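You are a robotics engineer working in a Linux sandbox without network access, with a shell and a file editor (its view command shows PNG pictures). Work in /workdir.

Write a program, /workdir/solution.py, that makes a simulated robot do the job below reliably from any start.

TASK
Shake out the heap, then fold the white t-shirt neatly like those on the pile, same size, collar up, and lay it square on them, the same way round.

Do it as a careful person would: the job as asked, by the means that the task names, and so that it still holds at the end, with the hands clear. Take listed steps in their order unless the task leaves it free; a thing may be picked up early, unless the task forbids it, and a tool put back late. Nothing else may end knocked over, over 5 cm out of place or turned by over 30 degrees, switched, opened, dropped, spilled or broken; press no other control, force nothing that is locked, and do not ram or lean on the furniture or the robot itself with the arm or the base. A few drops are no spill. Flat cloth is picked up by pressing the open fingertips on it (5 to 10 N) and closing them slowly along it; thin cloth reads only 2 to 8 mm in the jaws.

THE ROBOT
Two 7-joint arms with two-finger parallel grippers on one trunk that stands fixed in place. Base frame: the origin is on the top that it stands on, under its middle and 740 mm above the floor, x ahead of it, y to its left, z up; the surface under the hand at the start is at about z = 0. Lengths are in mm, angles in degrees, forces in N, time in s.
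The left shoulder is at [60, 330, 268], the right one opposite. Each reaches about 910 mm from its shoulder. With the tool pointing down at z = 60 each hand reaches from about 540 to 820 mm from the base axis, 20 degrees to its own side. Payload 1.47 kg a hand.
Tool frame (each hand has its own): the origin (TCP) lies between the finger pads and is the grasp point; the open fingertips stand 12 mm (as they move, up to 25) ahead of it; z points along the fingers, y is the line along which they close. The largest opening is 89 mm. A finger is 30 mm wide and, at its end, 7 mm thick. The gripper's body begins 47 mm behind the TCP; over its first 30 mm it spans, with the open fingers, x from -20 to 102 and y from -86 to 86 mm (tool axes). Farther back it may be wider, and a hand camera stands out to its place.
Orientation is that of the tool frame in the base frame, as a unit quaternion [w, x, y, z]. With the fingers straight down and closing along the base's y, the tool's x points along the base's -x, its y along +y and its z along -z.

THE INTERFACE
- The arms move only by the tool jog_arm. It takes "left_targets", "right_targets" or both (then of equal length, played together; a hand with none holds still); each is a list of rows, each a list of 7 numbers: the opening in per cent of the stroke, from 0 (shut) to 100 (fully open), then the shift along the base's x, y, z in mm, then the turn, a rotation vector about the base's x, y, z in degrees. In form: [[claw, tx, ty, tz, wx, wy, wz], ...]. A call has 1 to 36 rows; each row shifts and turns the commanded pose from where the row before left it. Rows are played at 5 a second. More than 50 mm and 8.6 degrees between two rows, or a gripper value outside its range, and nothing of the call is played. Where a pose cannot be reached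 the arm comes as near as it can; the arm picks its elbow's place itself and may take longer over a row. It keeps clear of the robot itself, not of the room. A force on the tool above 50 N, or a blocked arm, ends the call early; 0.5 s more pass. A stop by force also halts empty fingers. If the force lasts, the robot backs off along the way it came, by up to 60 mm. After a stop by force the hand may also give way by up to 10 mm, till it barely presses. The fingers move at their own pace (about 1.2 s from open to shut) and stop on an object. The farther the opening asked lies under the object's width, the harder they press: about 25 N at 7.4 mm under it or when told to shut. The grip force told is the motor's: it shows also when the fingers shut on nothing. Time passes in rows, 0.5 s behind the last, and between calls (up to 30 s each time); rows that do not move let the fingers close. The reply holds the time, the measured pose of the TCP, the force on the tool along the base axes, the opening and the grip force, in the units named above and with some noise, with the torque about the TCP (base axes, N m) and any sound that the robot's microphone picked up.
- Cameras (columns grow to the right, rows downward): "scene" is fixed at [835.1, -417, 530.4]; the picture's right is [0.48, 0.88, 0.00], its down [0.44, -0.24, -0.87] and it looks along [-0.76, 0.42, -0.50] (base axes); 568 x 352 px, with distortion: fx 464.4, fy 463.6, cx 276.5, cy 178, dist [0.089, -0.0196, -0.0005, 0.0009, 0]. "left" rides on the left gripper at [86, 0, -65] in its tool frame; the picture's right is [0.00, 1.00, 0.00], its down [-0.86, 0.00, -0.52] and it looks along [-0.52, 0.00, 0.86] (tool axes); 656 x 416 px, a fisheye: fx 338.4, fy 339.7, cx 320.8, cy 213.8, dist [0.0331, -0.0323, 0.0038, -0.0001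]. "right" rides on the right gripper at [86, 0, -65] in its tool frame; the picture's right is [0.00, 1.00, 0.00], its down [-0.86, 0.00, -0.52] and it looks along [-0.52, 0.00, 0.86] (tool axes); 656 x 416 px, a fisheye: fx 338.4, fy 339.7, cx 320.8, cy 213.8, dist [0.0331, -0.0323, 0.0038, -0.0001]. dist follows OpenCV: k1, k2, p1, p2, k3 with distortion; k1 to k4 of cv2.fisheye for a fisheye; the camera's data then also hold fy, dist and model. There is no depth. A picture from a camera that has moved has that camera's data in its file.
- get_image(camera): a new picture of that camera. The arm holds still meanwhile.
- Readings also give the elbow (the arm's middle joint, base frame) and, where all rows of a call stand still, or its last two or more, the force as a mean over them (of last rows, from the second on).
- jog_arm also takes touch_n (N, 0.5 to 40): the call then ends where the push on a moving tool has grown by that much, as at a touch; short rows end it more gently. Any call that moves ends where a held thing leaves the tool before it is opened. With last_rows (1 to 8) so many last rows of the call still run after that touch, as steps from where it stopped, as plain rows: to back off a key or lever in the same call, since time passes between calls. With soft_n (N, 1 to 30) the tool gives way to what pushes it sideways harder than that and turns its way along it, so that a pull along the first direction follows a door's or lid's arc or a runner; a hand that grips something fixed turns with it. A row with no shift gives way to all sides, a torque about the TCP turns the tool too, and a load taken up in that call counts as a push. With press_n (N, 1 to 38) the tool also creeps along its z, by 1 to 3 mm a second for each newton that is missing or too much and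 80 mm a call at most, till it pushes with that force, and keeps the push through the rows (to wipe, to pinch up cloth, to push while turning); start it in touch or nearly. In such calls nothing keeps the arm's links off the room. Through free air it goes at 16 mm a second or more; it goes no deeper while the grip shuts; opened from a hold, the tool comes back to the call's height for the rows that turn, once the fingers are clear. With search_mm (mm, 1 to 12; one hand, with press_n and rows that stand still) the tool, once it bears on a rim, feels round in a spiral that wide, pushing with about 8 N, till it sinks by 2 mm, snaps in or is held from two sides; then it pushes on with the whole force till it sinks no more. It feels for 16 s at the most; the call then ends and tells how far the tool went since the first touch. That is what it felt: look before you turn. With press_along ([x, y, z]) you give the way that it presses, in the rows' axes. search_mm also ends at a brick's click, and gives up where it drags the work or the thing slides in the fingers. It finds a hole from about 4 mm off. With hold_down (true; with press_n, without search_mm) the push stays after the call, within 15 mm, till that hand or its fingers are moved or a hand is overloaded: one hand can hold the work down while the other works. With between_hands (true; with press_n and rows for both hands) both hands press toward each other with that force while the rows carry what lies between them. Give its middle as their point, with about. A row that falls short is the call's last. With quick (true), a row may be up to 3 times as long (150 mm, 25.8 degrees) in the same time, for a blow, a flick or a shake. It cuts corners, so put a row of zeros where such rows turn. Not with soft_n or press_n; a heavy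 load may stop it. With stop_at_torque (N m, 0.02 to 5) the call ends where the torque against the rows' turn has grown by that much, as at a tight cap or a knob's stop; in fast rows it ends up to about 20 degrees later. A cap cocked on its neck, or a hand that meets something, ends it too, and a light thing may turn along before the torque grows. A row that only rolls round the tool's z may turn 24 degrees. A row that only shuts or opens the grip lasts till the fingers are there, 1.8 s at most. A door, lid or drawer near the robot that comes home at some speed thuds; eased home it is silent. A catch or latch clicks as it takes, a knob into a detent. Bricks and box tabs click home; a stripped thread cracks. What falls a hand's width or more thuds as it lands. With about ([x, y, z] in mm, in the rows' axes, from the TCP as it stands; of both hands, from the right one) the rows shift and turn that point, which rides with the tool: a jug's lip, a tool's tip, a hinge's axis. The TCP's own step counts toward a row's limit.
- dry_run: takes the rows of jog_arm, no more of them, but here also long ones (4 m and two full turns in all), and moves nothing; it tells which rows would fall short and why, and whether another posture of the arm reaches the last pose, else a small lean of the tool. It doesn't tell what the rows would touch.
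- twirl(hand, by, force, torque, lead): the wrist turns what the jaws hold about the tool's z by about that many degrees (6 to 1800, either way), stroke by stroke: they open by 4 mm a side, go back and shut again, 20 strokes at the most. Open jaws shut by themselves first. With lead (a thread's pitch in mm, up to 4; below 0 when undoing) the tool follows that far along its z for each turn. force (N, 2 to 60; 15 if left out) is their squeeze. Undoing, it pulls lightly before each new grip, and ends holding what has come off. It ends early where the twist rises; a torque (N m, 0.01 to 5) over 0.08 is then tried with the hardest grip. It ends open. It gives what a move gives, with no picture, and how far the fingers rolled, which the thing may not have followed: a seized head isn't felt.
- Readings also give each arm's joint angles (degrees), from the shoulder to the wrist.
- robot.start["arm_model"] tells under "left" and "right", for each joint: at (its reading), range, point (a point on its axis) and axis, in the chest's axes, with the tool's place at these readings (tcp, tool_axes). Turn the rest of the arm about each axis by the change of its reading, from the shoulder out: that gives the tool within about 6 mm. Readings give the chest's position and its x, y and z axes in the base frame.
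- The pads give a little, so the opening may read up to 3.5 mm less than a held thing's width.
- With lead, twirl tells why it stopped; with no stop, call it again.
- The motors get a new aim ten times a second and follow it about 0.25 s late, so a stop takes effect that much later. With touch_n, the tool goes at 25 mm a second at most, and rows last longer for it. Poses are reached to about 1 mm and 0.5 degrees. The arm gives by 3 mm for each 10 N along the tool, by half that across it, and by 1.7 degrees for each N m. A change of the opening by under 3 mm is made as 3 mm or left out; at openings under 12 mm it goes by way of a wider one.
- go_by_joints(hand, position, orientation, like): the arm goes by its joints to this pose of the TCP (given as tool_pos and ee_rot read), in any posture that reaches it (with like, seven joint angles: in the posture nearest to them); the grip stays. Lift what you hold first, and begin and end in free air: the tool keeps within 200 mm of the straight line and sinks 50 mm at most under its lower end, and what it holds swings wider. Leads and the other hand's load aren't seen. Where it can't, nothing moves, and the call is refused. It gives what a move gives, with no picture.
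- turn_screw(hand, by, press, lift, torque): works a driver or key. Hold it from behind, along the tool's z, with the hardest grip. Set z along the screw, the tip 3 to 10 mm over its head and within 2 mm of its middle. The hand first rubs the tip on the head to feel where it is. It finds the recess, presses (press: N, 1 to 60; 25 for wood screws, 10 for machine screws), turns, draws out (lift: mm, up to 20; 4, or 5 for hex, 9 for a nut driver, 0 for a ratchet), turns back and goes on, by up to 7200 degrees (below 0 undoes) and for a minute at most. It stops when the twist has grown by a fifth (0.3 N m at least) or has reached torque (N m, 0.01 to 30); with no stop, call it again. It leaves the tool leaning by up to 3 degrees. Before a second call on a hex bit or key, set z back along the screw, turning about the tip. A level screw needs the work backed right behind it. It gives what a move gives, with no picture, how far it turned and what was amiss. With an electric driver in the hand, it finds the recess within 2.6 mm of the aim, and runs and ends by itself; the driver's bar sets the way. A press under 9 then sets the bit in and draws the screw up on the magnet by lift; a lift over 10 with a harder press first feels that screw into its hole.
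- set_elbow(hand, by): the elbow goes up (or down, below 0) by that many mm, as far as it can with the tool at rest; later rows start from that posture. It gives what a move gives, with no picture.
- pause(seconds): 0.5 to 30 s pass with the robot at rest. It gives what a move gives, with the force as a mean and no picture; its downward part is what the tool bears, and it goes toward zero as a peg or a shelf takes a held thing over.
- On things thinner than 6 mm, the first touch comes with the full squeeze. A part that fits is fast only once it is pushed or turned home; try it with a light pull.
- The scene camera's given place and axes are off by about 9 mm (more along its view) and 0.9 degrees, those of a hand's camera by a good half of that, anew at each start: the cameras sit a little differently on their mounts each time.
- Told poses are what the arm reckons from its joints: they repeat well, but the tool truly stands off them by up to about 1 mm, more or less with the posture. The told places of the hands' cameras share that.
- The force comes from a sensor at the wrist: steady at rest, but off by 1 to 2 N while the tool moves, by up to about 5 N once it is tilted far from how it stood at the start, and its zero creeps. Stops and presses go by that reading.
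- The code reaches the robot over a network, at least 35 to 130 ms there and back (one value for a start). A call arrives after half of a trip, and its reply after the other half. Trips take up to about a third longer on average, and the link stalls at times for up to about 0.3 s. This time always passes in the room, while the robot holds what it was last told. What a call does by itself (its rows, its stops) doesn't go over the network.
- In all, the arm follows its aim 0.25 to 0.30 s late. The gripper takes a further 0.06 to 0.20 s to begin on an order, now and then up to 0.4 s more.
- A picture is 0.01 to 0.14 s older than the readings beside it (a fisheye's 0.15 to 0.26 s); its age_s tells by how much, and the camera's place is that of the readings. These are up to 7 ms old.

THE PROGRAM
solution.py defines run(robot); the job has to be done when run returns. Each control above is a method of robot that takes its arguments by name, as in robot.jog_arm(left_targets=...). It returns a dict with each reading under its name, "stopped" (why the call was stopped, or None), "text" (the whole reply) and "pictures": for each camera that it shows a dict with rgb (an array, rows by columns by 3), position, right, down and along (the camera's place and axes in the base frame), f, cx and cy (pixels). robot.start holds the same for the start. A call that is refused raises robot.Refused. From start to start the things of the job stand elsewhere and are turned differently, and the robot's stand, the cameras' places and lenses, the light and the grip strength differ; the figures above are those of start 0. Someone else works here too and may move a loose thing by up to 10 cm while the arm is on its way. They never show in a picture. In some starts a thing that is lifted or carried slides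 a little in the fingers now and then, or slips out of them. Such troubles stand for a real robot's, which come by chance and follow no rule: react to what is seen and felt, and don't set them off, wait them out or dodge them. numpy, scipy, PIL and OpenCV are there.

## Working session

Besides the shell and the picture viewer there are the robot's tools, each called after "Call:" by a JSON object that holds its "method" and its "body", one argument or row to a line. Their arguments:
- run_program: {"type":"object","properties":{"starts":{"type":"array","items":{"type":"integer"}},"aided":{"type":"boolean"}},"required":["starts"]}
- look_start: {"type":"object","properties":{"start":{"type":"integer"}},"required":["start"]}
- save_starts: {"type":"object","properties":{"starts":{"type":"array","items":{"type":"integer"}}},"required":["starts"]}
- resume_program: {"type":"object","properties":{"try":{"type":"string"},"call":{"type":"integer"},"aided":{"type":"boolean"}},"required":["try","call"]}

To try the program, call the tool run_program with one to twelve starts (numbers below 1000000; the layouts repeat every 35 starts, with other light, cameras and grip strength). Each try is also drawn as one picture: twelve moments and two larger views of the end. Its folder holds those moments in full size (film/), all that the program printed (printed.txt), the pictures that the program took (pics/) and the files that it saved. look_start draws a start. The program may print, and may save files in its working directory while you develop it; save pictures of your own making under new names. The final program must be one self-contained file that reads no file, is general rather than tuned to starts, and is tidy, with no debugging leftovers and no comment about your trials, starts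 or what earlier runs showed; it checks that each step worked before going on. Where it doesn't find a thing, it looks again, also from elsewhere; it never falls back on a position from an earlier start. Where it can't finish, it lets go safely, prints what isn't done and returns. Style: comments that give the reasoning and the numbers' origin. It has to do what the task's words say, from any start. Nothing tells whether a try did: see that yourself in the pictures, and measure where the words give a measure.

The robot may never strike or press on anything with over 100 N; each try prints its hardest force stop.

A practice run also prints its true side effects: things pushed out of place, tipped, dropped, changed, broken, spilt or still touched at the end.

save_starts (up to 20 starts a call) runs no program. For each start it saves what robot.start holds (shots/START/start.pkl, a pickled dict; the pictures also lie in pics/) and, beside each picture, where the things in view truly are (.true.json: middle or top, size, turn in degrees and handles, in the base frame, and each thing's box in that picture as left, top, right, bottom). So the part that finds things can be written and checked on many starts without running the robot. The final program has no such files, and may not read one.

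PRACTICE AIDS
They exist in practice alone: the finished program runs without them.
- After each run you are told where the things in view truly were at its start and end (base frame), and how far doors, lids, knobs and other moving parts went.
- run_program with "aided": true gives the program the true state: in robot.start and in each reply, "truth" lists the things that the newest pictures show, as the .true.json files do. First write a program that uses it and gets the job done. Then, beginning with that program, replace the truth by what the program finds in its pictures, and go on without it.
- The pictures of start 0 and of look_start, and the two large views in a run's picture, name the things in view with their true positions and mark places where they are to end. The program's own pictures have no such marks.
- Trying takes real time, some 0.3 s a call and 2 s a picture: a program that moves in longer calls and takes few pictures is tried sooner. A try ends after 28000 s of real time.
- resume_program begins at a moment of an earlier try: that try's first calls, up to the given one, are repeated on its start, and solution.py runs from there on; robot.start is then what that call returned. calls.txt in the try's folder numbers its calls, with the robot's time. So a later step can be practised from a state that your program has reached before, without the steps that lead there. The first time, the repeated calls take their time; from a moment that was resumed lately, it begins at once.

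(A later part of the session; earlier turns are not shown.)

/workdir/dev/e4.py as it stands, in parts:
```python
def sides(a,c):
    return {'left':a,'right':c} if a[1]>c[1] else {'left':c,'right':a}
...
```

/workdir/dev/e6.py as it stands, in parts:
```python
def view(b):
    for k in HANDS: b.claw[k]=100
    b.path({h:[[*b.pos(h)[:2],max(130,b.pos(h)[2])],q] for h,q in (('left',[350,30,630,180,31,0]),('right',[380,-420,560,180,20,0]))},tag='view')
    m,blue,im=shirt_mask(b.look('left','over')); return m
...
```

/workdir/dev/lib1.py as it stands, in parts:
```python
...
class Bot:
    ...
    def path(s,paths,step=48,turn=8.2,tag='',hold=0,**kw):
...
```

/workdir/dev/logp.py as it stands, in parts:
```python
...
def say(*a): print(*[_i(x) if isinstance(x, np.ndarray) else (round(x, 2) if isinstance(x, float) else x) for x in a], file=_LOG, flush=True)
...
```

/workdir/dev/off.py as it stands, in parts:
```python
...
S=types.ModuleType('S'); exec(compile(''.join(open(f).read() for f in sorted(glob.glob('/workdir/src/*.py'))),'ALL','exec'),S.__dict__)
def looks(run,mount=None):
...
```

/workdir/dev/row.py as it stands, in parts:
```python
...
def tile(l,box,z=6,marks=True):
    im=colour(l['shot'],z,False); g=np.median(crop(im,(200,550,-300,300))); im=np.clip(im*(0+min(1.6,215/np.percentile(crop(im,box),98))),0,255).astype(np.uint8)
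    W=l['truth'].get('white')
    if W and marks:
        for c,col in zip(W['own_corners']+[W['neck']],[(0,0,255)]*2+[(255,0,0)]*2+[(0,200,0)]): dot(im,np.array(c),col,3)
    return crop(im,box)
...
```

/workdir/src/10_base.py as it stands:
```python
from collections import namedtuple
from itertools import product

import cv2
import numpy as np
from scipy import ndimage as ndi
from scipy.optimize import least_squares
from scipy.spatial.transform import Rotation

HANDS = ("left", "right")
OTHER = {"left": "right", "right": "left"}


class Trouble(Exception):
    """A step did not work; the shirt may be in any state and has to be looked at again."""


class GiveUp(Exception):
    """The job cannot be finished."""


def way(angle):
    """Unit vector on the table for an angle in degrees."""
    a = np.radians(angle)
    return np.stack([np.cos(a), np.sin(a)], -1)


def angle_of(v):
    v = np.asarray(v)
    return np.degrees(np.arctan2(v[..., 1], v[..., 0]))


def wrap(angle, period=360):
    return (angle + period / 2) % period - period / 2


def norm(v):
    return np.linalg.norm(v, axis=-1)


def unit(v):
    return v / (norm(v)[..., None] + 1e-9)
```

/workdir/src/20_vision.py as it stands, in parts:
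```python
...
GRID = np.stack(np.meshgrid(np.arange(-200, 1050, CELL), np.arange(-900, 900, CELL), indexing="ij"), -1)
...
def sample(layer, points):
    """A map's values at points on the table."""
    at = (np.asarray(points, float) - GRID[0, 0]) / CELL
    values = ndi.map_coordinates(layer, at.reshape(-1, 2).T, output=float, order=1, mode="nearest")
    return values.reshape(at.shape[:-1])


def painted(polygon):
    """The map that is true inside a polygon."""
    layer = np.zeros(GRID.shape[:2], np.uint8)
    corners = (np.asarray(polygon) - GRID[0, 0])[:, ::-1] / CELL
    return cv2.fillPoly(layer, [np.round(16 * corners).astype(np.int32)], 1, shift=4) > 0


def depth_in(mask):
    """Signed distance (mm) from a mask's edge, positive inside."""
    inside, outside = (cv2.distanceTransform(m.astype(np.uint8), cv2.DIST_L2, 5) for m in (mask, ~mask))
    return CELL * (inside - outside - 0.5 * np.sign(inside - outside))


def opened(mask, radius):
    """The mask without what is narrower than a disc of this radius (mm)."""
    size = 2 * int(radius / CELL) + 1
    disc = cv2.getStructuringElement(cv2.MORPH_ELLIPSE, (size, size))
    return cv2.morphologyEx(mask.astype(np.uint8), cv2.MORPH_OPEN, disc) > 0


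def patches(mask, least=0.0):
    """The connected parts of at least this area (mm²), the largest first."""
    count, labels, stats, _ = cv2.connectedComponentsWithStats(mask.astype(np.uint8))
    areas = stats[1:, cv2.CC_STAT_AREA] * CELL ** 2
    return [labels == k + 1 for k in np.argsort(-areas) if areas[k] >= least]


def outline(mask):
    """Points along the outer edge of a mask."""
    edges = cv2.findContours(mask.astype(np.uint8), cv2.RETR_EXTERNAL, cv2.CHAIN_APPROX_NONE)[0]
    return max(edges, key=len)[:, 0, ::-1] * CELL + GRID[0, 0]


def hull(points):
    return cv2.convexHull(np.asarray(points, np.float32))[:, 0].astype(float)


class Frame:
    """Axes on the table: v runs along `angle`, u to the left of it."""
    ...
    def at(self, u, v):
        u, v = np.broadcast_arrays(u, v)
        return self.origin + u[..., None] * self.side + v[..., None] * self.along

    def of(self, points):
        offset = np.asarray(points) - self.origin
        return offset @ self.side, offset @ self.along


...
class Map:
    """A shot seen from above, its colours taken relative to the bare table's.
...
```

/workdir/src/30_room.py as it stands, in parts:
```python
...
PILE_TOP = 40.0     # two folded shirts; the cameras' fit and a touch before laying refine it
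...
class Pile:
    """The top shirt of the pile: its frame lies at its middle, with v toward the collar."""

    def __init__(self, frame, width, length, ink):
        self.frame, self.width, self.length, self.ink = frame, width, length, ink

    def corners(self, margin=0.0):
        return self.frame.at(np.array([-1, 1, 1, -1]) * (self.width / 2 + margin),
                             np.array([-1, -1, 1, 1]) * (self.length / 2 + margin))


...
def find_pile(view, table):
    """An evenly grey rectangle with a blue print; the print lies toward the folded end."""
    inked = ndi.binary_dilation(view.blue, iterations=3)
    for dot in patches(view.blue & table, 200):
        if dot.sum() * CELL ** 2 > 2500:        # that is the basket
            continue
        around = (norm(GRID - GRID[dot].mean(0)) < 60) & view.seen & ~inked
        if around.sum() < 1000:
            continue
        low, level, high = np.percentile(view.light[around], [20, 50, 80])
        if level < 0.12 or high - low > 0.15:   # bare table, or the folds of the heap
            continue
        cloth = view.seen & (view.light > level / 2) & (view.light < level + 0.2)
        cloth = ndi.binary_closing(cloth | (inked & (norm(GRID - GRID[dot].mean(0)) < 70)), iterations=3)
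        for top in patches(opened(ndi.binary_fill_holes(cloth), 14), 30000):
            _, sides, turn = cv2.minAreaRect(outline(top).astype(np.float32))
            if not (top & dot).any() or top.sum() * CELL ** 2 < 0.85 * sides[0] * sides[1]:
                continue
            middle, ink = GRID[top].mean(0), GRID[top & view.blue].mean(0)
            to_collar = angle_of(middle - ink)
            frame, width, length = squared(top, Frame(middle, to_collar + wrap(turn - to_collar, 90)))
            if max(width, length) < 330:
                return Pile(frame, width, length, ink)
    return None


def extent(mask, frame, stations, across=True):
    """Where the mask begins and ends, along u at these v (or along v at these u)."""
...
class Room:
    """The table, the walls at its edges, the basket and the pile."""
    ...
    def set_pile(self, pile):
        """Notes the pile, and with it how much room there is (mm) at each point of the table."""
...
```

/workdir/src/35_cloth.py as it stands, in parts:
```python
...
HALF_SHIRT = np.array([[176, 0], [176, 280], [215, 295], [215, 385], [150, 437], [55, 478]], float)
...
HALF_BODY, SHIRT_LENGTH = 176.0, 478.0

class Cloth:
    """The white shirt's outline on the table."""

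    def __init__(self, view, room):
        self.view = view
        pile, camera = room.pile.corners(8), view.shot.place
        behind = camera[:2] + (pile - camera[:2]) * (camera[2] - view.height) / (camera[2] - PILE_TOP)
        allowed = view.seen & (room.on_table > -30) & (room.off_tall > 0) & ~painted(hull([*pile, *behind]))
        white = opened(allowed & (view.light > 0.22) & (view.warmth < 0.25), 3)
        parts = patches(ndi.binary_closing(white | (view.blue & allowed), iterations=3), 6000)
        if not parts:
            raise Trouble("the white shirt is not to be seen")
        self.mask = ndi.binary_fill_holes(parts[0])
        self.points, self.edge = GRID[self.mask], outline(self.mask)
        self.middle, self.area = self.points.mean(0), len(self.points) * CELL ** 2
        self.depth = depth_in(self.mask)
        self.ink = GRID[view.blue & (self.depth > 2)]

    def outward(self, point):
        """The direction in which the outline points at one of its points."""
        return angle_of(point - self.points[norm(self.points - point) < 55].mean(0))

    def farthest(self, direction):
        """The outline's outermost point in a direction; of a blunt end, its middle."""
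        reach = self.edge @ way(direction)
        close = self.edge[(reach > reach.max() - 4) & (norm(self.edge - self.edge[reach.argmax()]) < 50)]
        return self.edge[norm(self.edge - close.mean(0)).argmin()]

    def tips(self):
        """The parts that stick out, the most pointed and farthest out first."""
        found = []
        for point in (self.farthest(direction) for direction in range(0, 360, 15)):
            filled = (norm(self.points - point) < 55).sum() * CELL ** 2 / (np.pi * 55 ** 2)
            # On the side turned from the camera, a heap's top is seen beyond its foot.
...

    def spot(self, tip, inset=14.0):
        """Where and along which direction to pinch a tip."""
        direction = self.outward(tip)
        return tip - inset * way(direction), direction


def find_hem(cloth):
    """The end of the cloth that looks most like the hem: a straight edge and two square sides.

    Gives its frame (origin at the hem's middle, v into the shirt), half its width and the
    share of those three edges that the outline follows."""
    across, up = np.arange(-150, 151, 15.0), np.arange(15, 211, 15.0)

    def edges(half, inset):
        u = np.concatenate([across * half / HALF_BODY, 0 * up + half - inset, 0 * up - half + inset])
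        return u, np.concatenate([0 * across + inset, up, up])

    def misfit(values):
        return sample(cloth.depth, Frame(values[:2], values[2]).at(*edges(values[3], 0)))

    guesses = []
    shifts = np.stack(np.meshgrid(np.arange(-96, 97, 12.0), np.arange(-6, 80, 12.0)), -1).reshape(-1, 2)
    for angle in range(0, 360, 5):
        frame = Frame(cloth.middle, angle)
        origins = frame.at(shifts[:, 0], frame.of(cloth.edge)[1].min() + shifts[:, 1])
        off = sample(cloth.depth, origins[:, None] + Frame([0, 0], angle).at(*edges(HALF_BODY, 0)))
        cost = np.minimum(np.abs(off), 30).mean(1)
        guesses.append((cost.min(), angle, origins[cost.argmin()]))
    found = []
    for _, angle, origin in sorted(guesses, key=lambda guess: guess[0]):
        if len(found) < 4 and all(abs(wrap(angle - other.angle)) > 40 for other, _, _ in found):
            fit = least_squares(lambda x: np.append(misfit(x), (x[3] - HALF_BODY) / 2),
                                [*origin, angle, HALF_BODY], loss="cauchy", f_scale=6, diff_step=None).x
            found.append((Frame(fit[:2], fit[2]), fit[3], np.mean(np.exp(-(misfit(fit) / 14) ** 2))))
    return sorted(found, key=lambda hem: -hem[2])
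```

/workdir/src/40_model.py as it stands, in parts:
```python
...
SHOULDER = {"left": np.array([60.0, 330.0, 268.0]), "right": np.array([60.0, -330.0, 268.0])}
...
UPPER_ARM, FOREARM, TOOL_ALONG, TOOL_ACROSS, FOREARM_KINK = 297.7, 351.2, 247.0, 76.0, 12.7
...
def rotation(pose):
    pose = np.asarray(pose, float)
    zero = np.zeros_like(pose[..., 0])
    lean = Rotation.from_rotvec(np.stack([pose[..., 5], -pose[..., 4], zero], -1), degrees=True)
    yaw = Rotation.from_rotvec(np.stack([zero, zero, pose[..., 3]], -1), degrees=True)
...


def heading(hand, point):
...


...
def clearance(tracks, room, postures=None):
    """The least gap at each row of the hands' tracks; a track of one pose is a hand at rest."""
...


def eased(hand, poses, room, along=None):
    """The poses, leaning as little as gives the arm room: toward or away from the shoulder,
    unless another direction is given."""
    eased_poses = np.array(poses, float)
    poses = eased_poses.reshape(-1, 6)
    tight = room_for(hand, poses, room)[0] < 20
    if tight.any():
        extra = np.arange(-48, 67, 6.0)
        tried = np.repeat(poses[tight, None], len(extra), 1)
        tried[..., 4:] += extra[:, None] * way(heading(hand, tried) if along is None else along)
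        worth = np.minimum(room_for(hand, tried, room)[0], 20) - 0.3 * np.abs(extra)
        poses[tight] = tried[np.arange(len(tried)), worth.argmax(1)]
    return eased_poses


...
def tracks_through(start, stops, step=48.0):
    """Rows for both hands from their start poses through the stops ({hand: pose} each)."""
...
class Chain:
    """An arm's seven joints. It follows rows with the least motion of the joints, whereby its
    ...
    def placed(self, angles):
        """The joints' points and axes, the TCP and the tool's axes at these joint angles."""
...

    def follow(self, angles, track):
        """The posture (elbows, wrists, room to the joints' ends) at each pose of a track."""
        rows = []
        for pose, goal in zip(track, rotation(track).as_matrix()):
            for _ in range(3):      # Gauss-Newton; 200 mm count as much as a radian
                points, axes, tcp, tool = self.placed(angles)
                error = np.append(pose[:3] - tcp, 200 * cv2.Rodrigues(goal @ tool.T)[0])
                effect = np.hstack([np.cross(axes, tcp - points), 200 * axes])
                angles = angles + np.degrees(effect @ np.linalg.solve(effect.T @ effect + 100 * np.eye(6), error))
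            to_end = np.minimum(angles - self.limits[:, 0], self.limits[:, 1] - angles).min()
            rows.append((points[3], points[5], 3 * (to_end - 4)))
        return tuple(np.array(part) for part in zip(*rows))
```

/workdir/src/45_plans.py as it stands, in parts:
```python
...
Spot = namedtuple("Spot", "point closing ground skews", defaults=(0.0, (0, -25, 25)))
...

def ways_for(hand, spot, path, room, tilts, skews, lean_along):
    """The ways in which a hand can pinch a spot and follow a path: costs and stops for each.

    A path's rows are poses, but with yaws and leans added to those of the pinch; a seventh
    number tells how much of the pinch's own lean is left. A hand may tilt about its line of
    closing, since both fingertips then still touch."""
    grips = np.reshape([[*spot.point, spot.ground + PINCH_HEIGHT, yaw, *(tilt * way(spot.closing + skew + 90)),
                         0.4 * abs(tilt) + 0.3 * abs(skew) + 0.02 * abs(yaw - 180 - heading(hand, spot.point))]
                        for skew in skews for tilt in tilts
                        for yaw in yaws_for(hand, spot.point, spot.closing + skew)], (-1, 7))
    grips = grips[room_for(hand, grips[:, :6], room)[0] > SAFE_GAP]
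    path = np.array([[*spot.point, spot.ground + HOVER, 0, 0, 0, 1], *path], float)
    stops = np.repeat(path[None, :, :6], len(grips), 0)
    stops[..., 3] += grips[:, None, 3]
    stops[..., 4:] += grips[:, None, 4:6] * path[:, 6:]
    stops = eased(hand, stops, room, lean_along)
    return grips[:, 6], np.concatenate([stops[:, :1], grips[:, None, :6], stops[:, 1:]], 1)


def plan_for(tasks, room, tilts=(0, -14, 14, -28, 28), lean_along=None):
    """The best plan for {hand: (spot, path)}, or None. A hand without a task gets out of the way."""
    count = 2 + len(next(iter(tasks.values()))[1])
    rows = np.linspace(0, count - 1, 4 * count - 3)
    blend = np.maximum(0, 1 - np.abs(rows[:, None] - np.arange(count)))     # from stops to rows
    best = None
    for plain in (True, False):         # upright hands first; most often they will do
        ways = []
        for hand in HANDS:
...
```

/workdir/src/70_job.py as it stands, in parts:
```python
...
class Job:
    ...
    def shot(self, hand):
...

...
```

```bash
cd /workdir && python3 - <<'E'
p='/workdir/src/40_model.py'; s=open(p).read()
a=s.index("    def follow(self, angles, track):")
s=s[:a]+'''    def toward(self, angles, pose):
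        """The nearest joint angles that reach a pose (Gauss-Newton; a radian counts as 200 mm)."""
        goal = rotation(pose).as_matrix()
        for _ in range(3):
            points, axes, tcp, tool = self.placed(angles)
            error = np.append(pose[:3] - tcp, 200 * cv2.Rodrigues(goal @ tool.T)[0])
            effect = np.hstack([np.cross(axes, tcp - points), 200 * axes])
            angles = angles + np.degrees(effect @ np.linalg.solve(effect.T @ effect + 100 * np.eye(6), error))
        return angles

    def follow(self, angles, track):
        """The posture (elbows, wrists, room to the joints' ends) at each pose of a track."""
        rows = []
        for pose in track:
            angles = self.toward(angles, pose)
            points = self.placed(angles)[0]
            to_end = np.minimum(angles - self.limits[:, 0], self.limits[:, 1] - angles).min()
            rows.append((points[3], points[5], 3 * (to_end - 4)))
        return tuple(np.array(part) for part in zip(*rows))

    def upright(self, angles, pose):
        """The joint angles for a pose with the elbow at its highest, which is with no third joint."""
        for _ in range(40):
            angles = self.toward(angles - np.eye(7)[2] * np.clip(angles[2], -8, 8), pose)
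        return angles
'''
open(p,'w').write(s)
p='/workdir/src/45_plans.py'; s=open(p).read()
s=s.replace("lean_along=None","square=False").replace("lean_along","square")
open(p,'w').write(s)
p='/workdir/src/40_model.py'; s=open(p).read()
s=s.replace('''def eased(hand, poses, room, along=None):
    """The poses, leaning as little as gives the arm room: toward or away from the shoulder,
    unless another direction is given."""''','''def eased(hand, poses, room, square=False):
    """The poses, leaning as little as gives the arm room. They lean toward or away from the
    shoulder, or, to keep the pinched edge level (`square`), along the line of closing."""''')
s=s.replace("way(heading(hand, tried) if along is None else along)","way(tried[..., 3] + 90 if square else heading(hand, tried))")
s=s.replace("extra = np.arange(-48, 67, 6.0)","extra = np.arange(-54, 67, 6.0)")
open(p,'w').write(s)
E
cat > src/50_arms.py <<'E'


# ---------------------------------------------------------------- moving
VIEW = {"left": np.array([340.0, 190, 630, 180, 28, 0]), "right": np.array([340.0, -190, 630, 180, 28, 0])}
STILL = [0.0] * 6


class Arms:
    """Plays planned poses as rows and keeps the newest readings."""

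    def __init__(self, robot):
        self.robot, self.reading, self.room = robot, dict(robot.start), None
        self.claw = {hand: 100.0 for hand in HANDS}
        self.chains = {hand: Chain(robot.start["arm_model"][hand], [0, 0, SHOULDER[hand][2]]) for hand in HANDS}

    def call(self, control, **arguments):
        reply = getattr(self.robot, control)(**arguments)
        self.reading.update(reply)
        return reply

    def pose(self, hand):
        place = np.array(self.reading[hand + "_tool_pos"], float)
        turned = Rotation.from_quat(np.roll(self.reading[hand + "_ee_rot"], -1))
        tool = turned.apply([0, 0, 1])
        lean = unit(tool[:2]) * np.degrees(np.arccos(np.clip(-tool[2], -1, 1)))
        upright = rotation([0, 0, 0, 0, *lean]).inv() * turned
        middle = heading(hand, place - TOOL_ALONG * tool) + 180
        yaw = -angle_of(upright.apply([1, 0, 0]))
        return np.array([*place, middle + wrap(yaw - middle), *lean])

    def poses(self):
        return {hand: self.pose(hand) for hand in HANDS}

    def angles(self, hand):
        return np.array(self.reading[hand + "_joint angles"], float)

    def force(self, hand):
        return np.array(self.reading[hand + "_contact_force"], float)

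    def holds(self, hand):
        """Pinched cloth reads 2 to 8 mm, a bunch of it a little more."""
        return self.claw[hand] == 0 and 1 < self.reading[hand + "_width"] < 20

    def picture(self, hand):
        return self.call("get_image", camera=hand)["pictures"][hand]

    def jog(self, steps, **options):
        """Plays {hand: rows without the claw}."""
        for first in range(0, len(next(iter(steps.values()))), 36):
            targets = {hand + "_targets": [[float(k) for k in (self.claw[hand], *row)]
                                           for row in rows[first:first + 36]]
                       for hand, rows in steps.items()}
            reply = self.call("jog_arm", **targets, **options)
            if reply["stopped"] or "out of reach" in reply["text"]:
                raise Trouble(f"a move ended early ({reply['stopped'] or 'out of reach'})")

    def set_claws(self, hands, claw, **options):
        self.claw.update({hand: claw for hand in hands})
        self.jog({hand: [STILL] for hand in hands}, **options)

    def move(self, stops, step=48.0):
        """Goes through the stops, halting to raise the elbows before they stray into anything."""
        tracks = tracks_through(self.poses(), stops, step)
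        while moving := [hand for hand in HANDS if len(tracks[hand]) > 1]:
            postures = {hand: self.chains[hand].follow(self.angles(hand), tracks[hand]) for hand in HANDS}
            real = clearance(tracks, self.room, postures)
            tight = np.flatnonzero(real < np.minimum(clearance(tracks, self.room), 15) - 10)
            count = min(max(tight[0] - 1, 2), len(real) - 1) if len(tight) else len(real) - 1
            if real[1:count + 1].min() < min(real[0], 0) - 25:
                raise Trouble("an arm would touch something")
            steps = {}
            for hand in moving:
                track, tracks[hand] = tracks[hand][:count + 1], tracks[hand][count:]
                turns = rotation(track[1:]) * rotation(track[:-1]).inv()
                steps[hand] = np.hstack([np.diff(track[:, :3], axis=0), turns.as_rotvec(degrees=True)])
            self.jog(steps)
            if len(tight):
                self.raise_elbows(8)

    def go_by_joints(self, hand, pose, like):
        self.call("go_by_joints", hand=hand, position=pose[:3].tolist(),
                  orientation=np.roll(rotation(pose).as_quat(), 1).tolist(), like=[float(k) for k in like])

    def raise_elbows(self, allowed):
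        """Puts an elbow back on top if its third joint has strayed by more degrees than allowed."""
        for hand in HANDS:
            pose, angles = self.pose(hand), self.angles(hand)
            if abs(angles[2]) > allowed and pose[2] > 100:      # it takes free air
                with suppress(self.robot.Refused):
                    self.go_by_joints(hand, pose, self.chains[hand].upright(angles, pose))

    def take_view_posture(self):
        """The arms start with the last joint at its end; this puts it in mid range."""
        for order in (HANDS, HANDS[::-1]):
            with suppress(self.robot.Refused):
                for hand in order:
                    self.go_by_joints(hand, VIEW[hand], [27, -30, 0, 80, 0, 100, 27])
                return
        raise GiveUp("the arms cannot be raised for a look at the table")
E
sed -i 's/^from itertools import product/from contextlib import suppress\nfrom itertools import product/' src/10_base.py
python3 - <<'E'
p='/workdir/src/35_cloth.py'; s=open(p).read()
a=s.index("class Cloth:"); b=s.index("    def outward(self")
s=s[:a]+'''class Cloth:
    """The white shirt's outline, as it lies on the table."""

    def __init__(self, view, room):
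        self.view, self.room = view, room
        # The pile's top is seen beyond its foot; there, only what is whiter than it counts.
        pile = room.pile.corners(8)
        self.on_pile = painted(hull([*pile, *self.projected(pile, PILE_TOP, view.height)]))
        allowed = view.seen & (room.on_table > -30) & (room.off_tall > 0)
        bright = view.light > np.where(self.on_pile, room.pile.light + 0.14, 0.22)
        white = opened(allowed & bright & (view.warmth < 0.25), 3)
        parts = patches(ndi.binary_closing(white | (view.blue & allowed & ~self.on_pile), iterations=3), 6000)
        if not parts:
            raise Trouble("the white shirt is not to be seen")
        self.mask = ndi.binary_fill_holes(parts[0])
        self.points, self.edge = GRID[self.mask], outline(self.mask)
        self.middle, self.depth = self.points.mean(0), depth_in(self.mask)
        self.ink = GRID[view.blue & (self.depth > 2) & ~self.on_pile]
        self.whole = view.seen[(self.depth < 0) & (self.depth > -6)].mean() > 0.97

    def projected(self, points, height, onto):
        """Where the camera's rays through points at one height meet another height."""
        camera = self.view.shot.place
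        return camera[:2] + (points - camera[:2]) * (camera[2] - onto) / (camera[2] - height)

'''+s[b:]
a=s.index("    def spot(self"); b=s.index("def find_hem")
s=s[:a]+'''    def spot(self, tip, inset=14.0):
        """Where and along which direction to pinch a tip."""
        direction = self.outward(tip)
        point, ground = tip - inset * way(direction), 0.0
        raised_point = self.projected(point, self.view.height, PILE_TOP + 10)
        if sample(self.room.off_pile, raised_point) < 0:
            point, ground = raised_point, PILE_TOP + 10
        return Spot(point, direction, ground, (0, -30, 30, 90))

    def side(self, frame, side, stations):
        """How far the outline lies to one side (1 or -1) of a frame's v axis, at these v."""
        return side * extent(self.mask, frame, stations)[(side + 1) // 2]

    def ends(self, frame, stations):
        """The v at which the outline begins and ends, at these u."""
        return extent(self.mask, frame, stations, across=False)

    def lies_flat(self, shirt):
        """Whether hem, sides, shoulders and neck all lie where a spread shirt has them."""
        half = np.vstack([np.linspace(*pair, 8) for pair in (
            ([10, 0], [160, 0]), ([HALF_BODY, 15], [HALF_BODY, 255]), HALF_SHIRT[-2:])])
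        off = np.abs(sample(self.depth, shirt.at(half[:, 0] * [[1], [-1]], half[:, 1])))
        say('   flat?', float(np.percentile(off, 90)), float(off.max()), float(shirt.of(self.edge)[1].max()))
        return np.percentile(off, 90) < 11 and off.max() < 18 and shirt.of(self.edge)[1].max() < SHIRT_LENGTH + 20

    def hem_spots(self, shirt):
        """The hem's corners, to be pinched across the hem, just inside both edges."""
        spots = []
        for side in (1, -1):
            near = self.edge[norm(self.edge - shirt.at(side * HALF_BODY, 0)) < 90]
            u, v = shirt.of(near[np.argmax(near @ (side * shirt.side - shirt.along))])
            u = side * (np.fmin(self.side(shirt, side, [v + 25])[0], abs(u) + 10) - 17)
            spots.append(Spot(shirt.at(u, np.fmax(self.ends(shirt, [u - 8 * side])[0][0], v - 10) + 4), shirt.angle))
        return spots


'''+s[b:]
a=s.index("def find_hem")
s=s[:a]+'''def find_hem(cloth):
    """The end of the cloth that looks most like the hem: a straight edge and two square sides.

    Gives its frame (origin at the hem's middle, v into the shirt) and the share of those
    three edges that the outline follows."""
    across, up = np.linspace(-0.9, 0.9, 21), np.arange(15, 211, 15.0)

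    def edges(half):
        return np.concatenate([across * half, 0 * up + half, 0 * up - half]), np.concatenate([0 * across, up, up])

    def misfit(values):
        return sample(cloth.depth, Frame(values[:2], values[2]).at(*edges(values[3])))

    guesses = []
    shifts = np.stack(np.meshgrid(np.arange(-96, 97, 12.0), np.arange(-6, 80, 12.0)), -1).reshape(-1, 2)
    for angle in range(0, 360, 5):
        frame = Frame(cloth.middle, angle)
        origins = frame.at(shifts[:, 0], frame.of(cloth.edge)[1].min() + shifts[:, 1])
        off = sample(cloth.depth, origins[:, None] + Frame([0, 0], angle).at(*edges(HALF_BODY - 5)))
        cost = np.minimum(np.abs(off), 30).mean(1)
        guesses.append((cost.min(), angle, origins[cost.argmin()]))
    found = []
    for _, angle, origin in sorted(guesses, key=lambda guess: guess[0]):
        if len(found) < 4 and all(abs(wrap(angle - other.angle)) > 40 for other, _ in found):
            # Soft pleats make the body narrower, by up to 30 mm; it is never much wider.
            fit = least_squares(misfit, [*origin, angle, HALF_BODY - 5], loss="cauchy", f_scale=6,
                                bounds=([-np.inf] * 3 + [HALF_BODY - 15], [np.inf] * 3 + [HALF_BODY + 4])).x
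            found.append((Frame(fit[:2], fit[2]), np.mean(np.exp(-(misfit(fit) / 14) ** 2))))
    return max(found, key=lambda hem: hem[1])
'''
open(p,'w').write(s)
p='/workdir/src/30_room.py'; s=open(p).read()
s=s.replace('''    def __init__(self, frame, width, length, ink):
        self.frame, self.width, self.length, self.ink = frame, width, length, ink''','''    def __init__(self, frame, width, length, ink, light):
        self.frame, self.width, self.length, self.ink, self.light = frame, width, length, ink, light''')
s=s.replace("return Pile(frame, width, length, ink)","return Pile(frame, width, length, ink, level)")
open(p,'w').write(s)
E
cat > dev/t4.py <<'E'
import sys; sys.path.insert(0,'dev')
from off import *
S.say=lambda *a:print('    ',*[round(x,1) if isinstance(x,float) else x for x in a],end='')
for s in (33,11,1,0,35,10,22,4,7,2,6):
    L=[l for l in looks(f'runs/011_start{s}') if 'shot' in l and l['poses'][l['cam']][2]>550 and l['n']>13]
    sh=L[0]['shot']; room=S.Room([sh]); p=S.find_pile(S.Map(sh,40,room.table),room.table); room.set_pile(p); print('\n',s,'pile',round(p.light,2),end=': ')
    for l in L[2:]:
        try: c=S.Cloth(S.Map(l['shot'],6,room.table),room)
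        except Exception as e: print(repr(e)); continue
        H,sc=S.find_hem(c); W=np.array(l['truth']['white']['own_corners'])[:2,:2]
        err=max(S.norm(W-H.at(k*172,0)).min() for k in (1,-1))
        print(f"{l['n']}:{sc:.2f}{'*' if err<35 else ''}{'' if c.whole else 'cut'}{' onpile' if (c.mask&c.on_pile).sum()>50 else ''}",end=' ')
        if sc>0.85 and H.of(c.edge)[1].max()>430: print(c.lies_flat(H),end=' ')
E
python3 dev/t4.py
```

```text
 33 pile 0.32: 25:0.64 35:0.66 45:0.98* 56:0.99*         flat? 7.7 11.2 478.7True 64:0.72 72:0.74 80:0.58 90:0.57 onpile 
 11 pile 0.28: 25:0.67 35:0.54 47:0.61 58:0.96* 69:0.97*         flat? 10.2 13.8 490.0True 77:0.72 85:0.74 
 1 pile 0.28: 25:0.63 35:0.61 47:0.71 57:0.95* 68:0.97*         flat? 5.5 9.5 485.2True 76:0.69 84:0.74 
 0 pile 0.29: 25:0.64 35:0.70 46:0.77 54:0.62 62:0.66 70:0.58 81:0.62 onpile 
 35 pile 0.36: 25:0.59 36:0.70 46:0.81 54:0.64 62:0.63 70:0.57 
 10 pile 0.27: 25:0.69 36:0.96*cut 46:0.97         flat? 38.7 55.9 444.9False 54:0.71 
 22 pile 0.36: 25:0.69 37:0.65 49:0.97* 62:0.68cut 
 4 pile 0.3: 25:0.64 36:0.94*cut 48:0.61cut 59:0.89*cut 
 7 pile 0.3: 25:0.57 37:0.71 48:0.98* 58:0.64 
 2 pile 0.31: 25:0.65 35:0.56 46:0.62 57:0.93* 
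 6 pile 0.48: 25:0.66 36:0.94 onpile 48:0.66cut 
```

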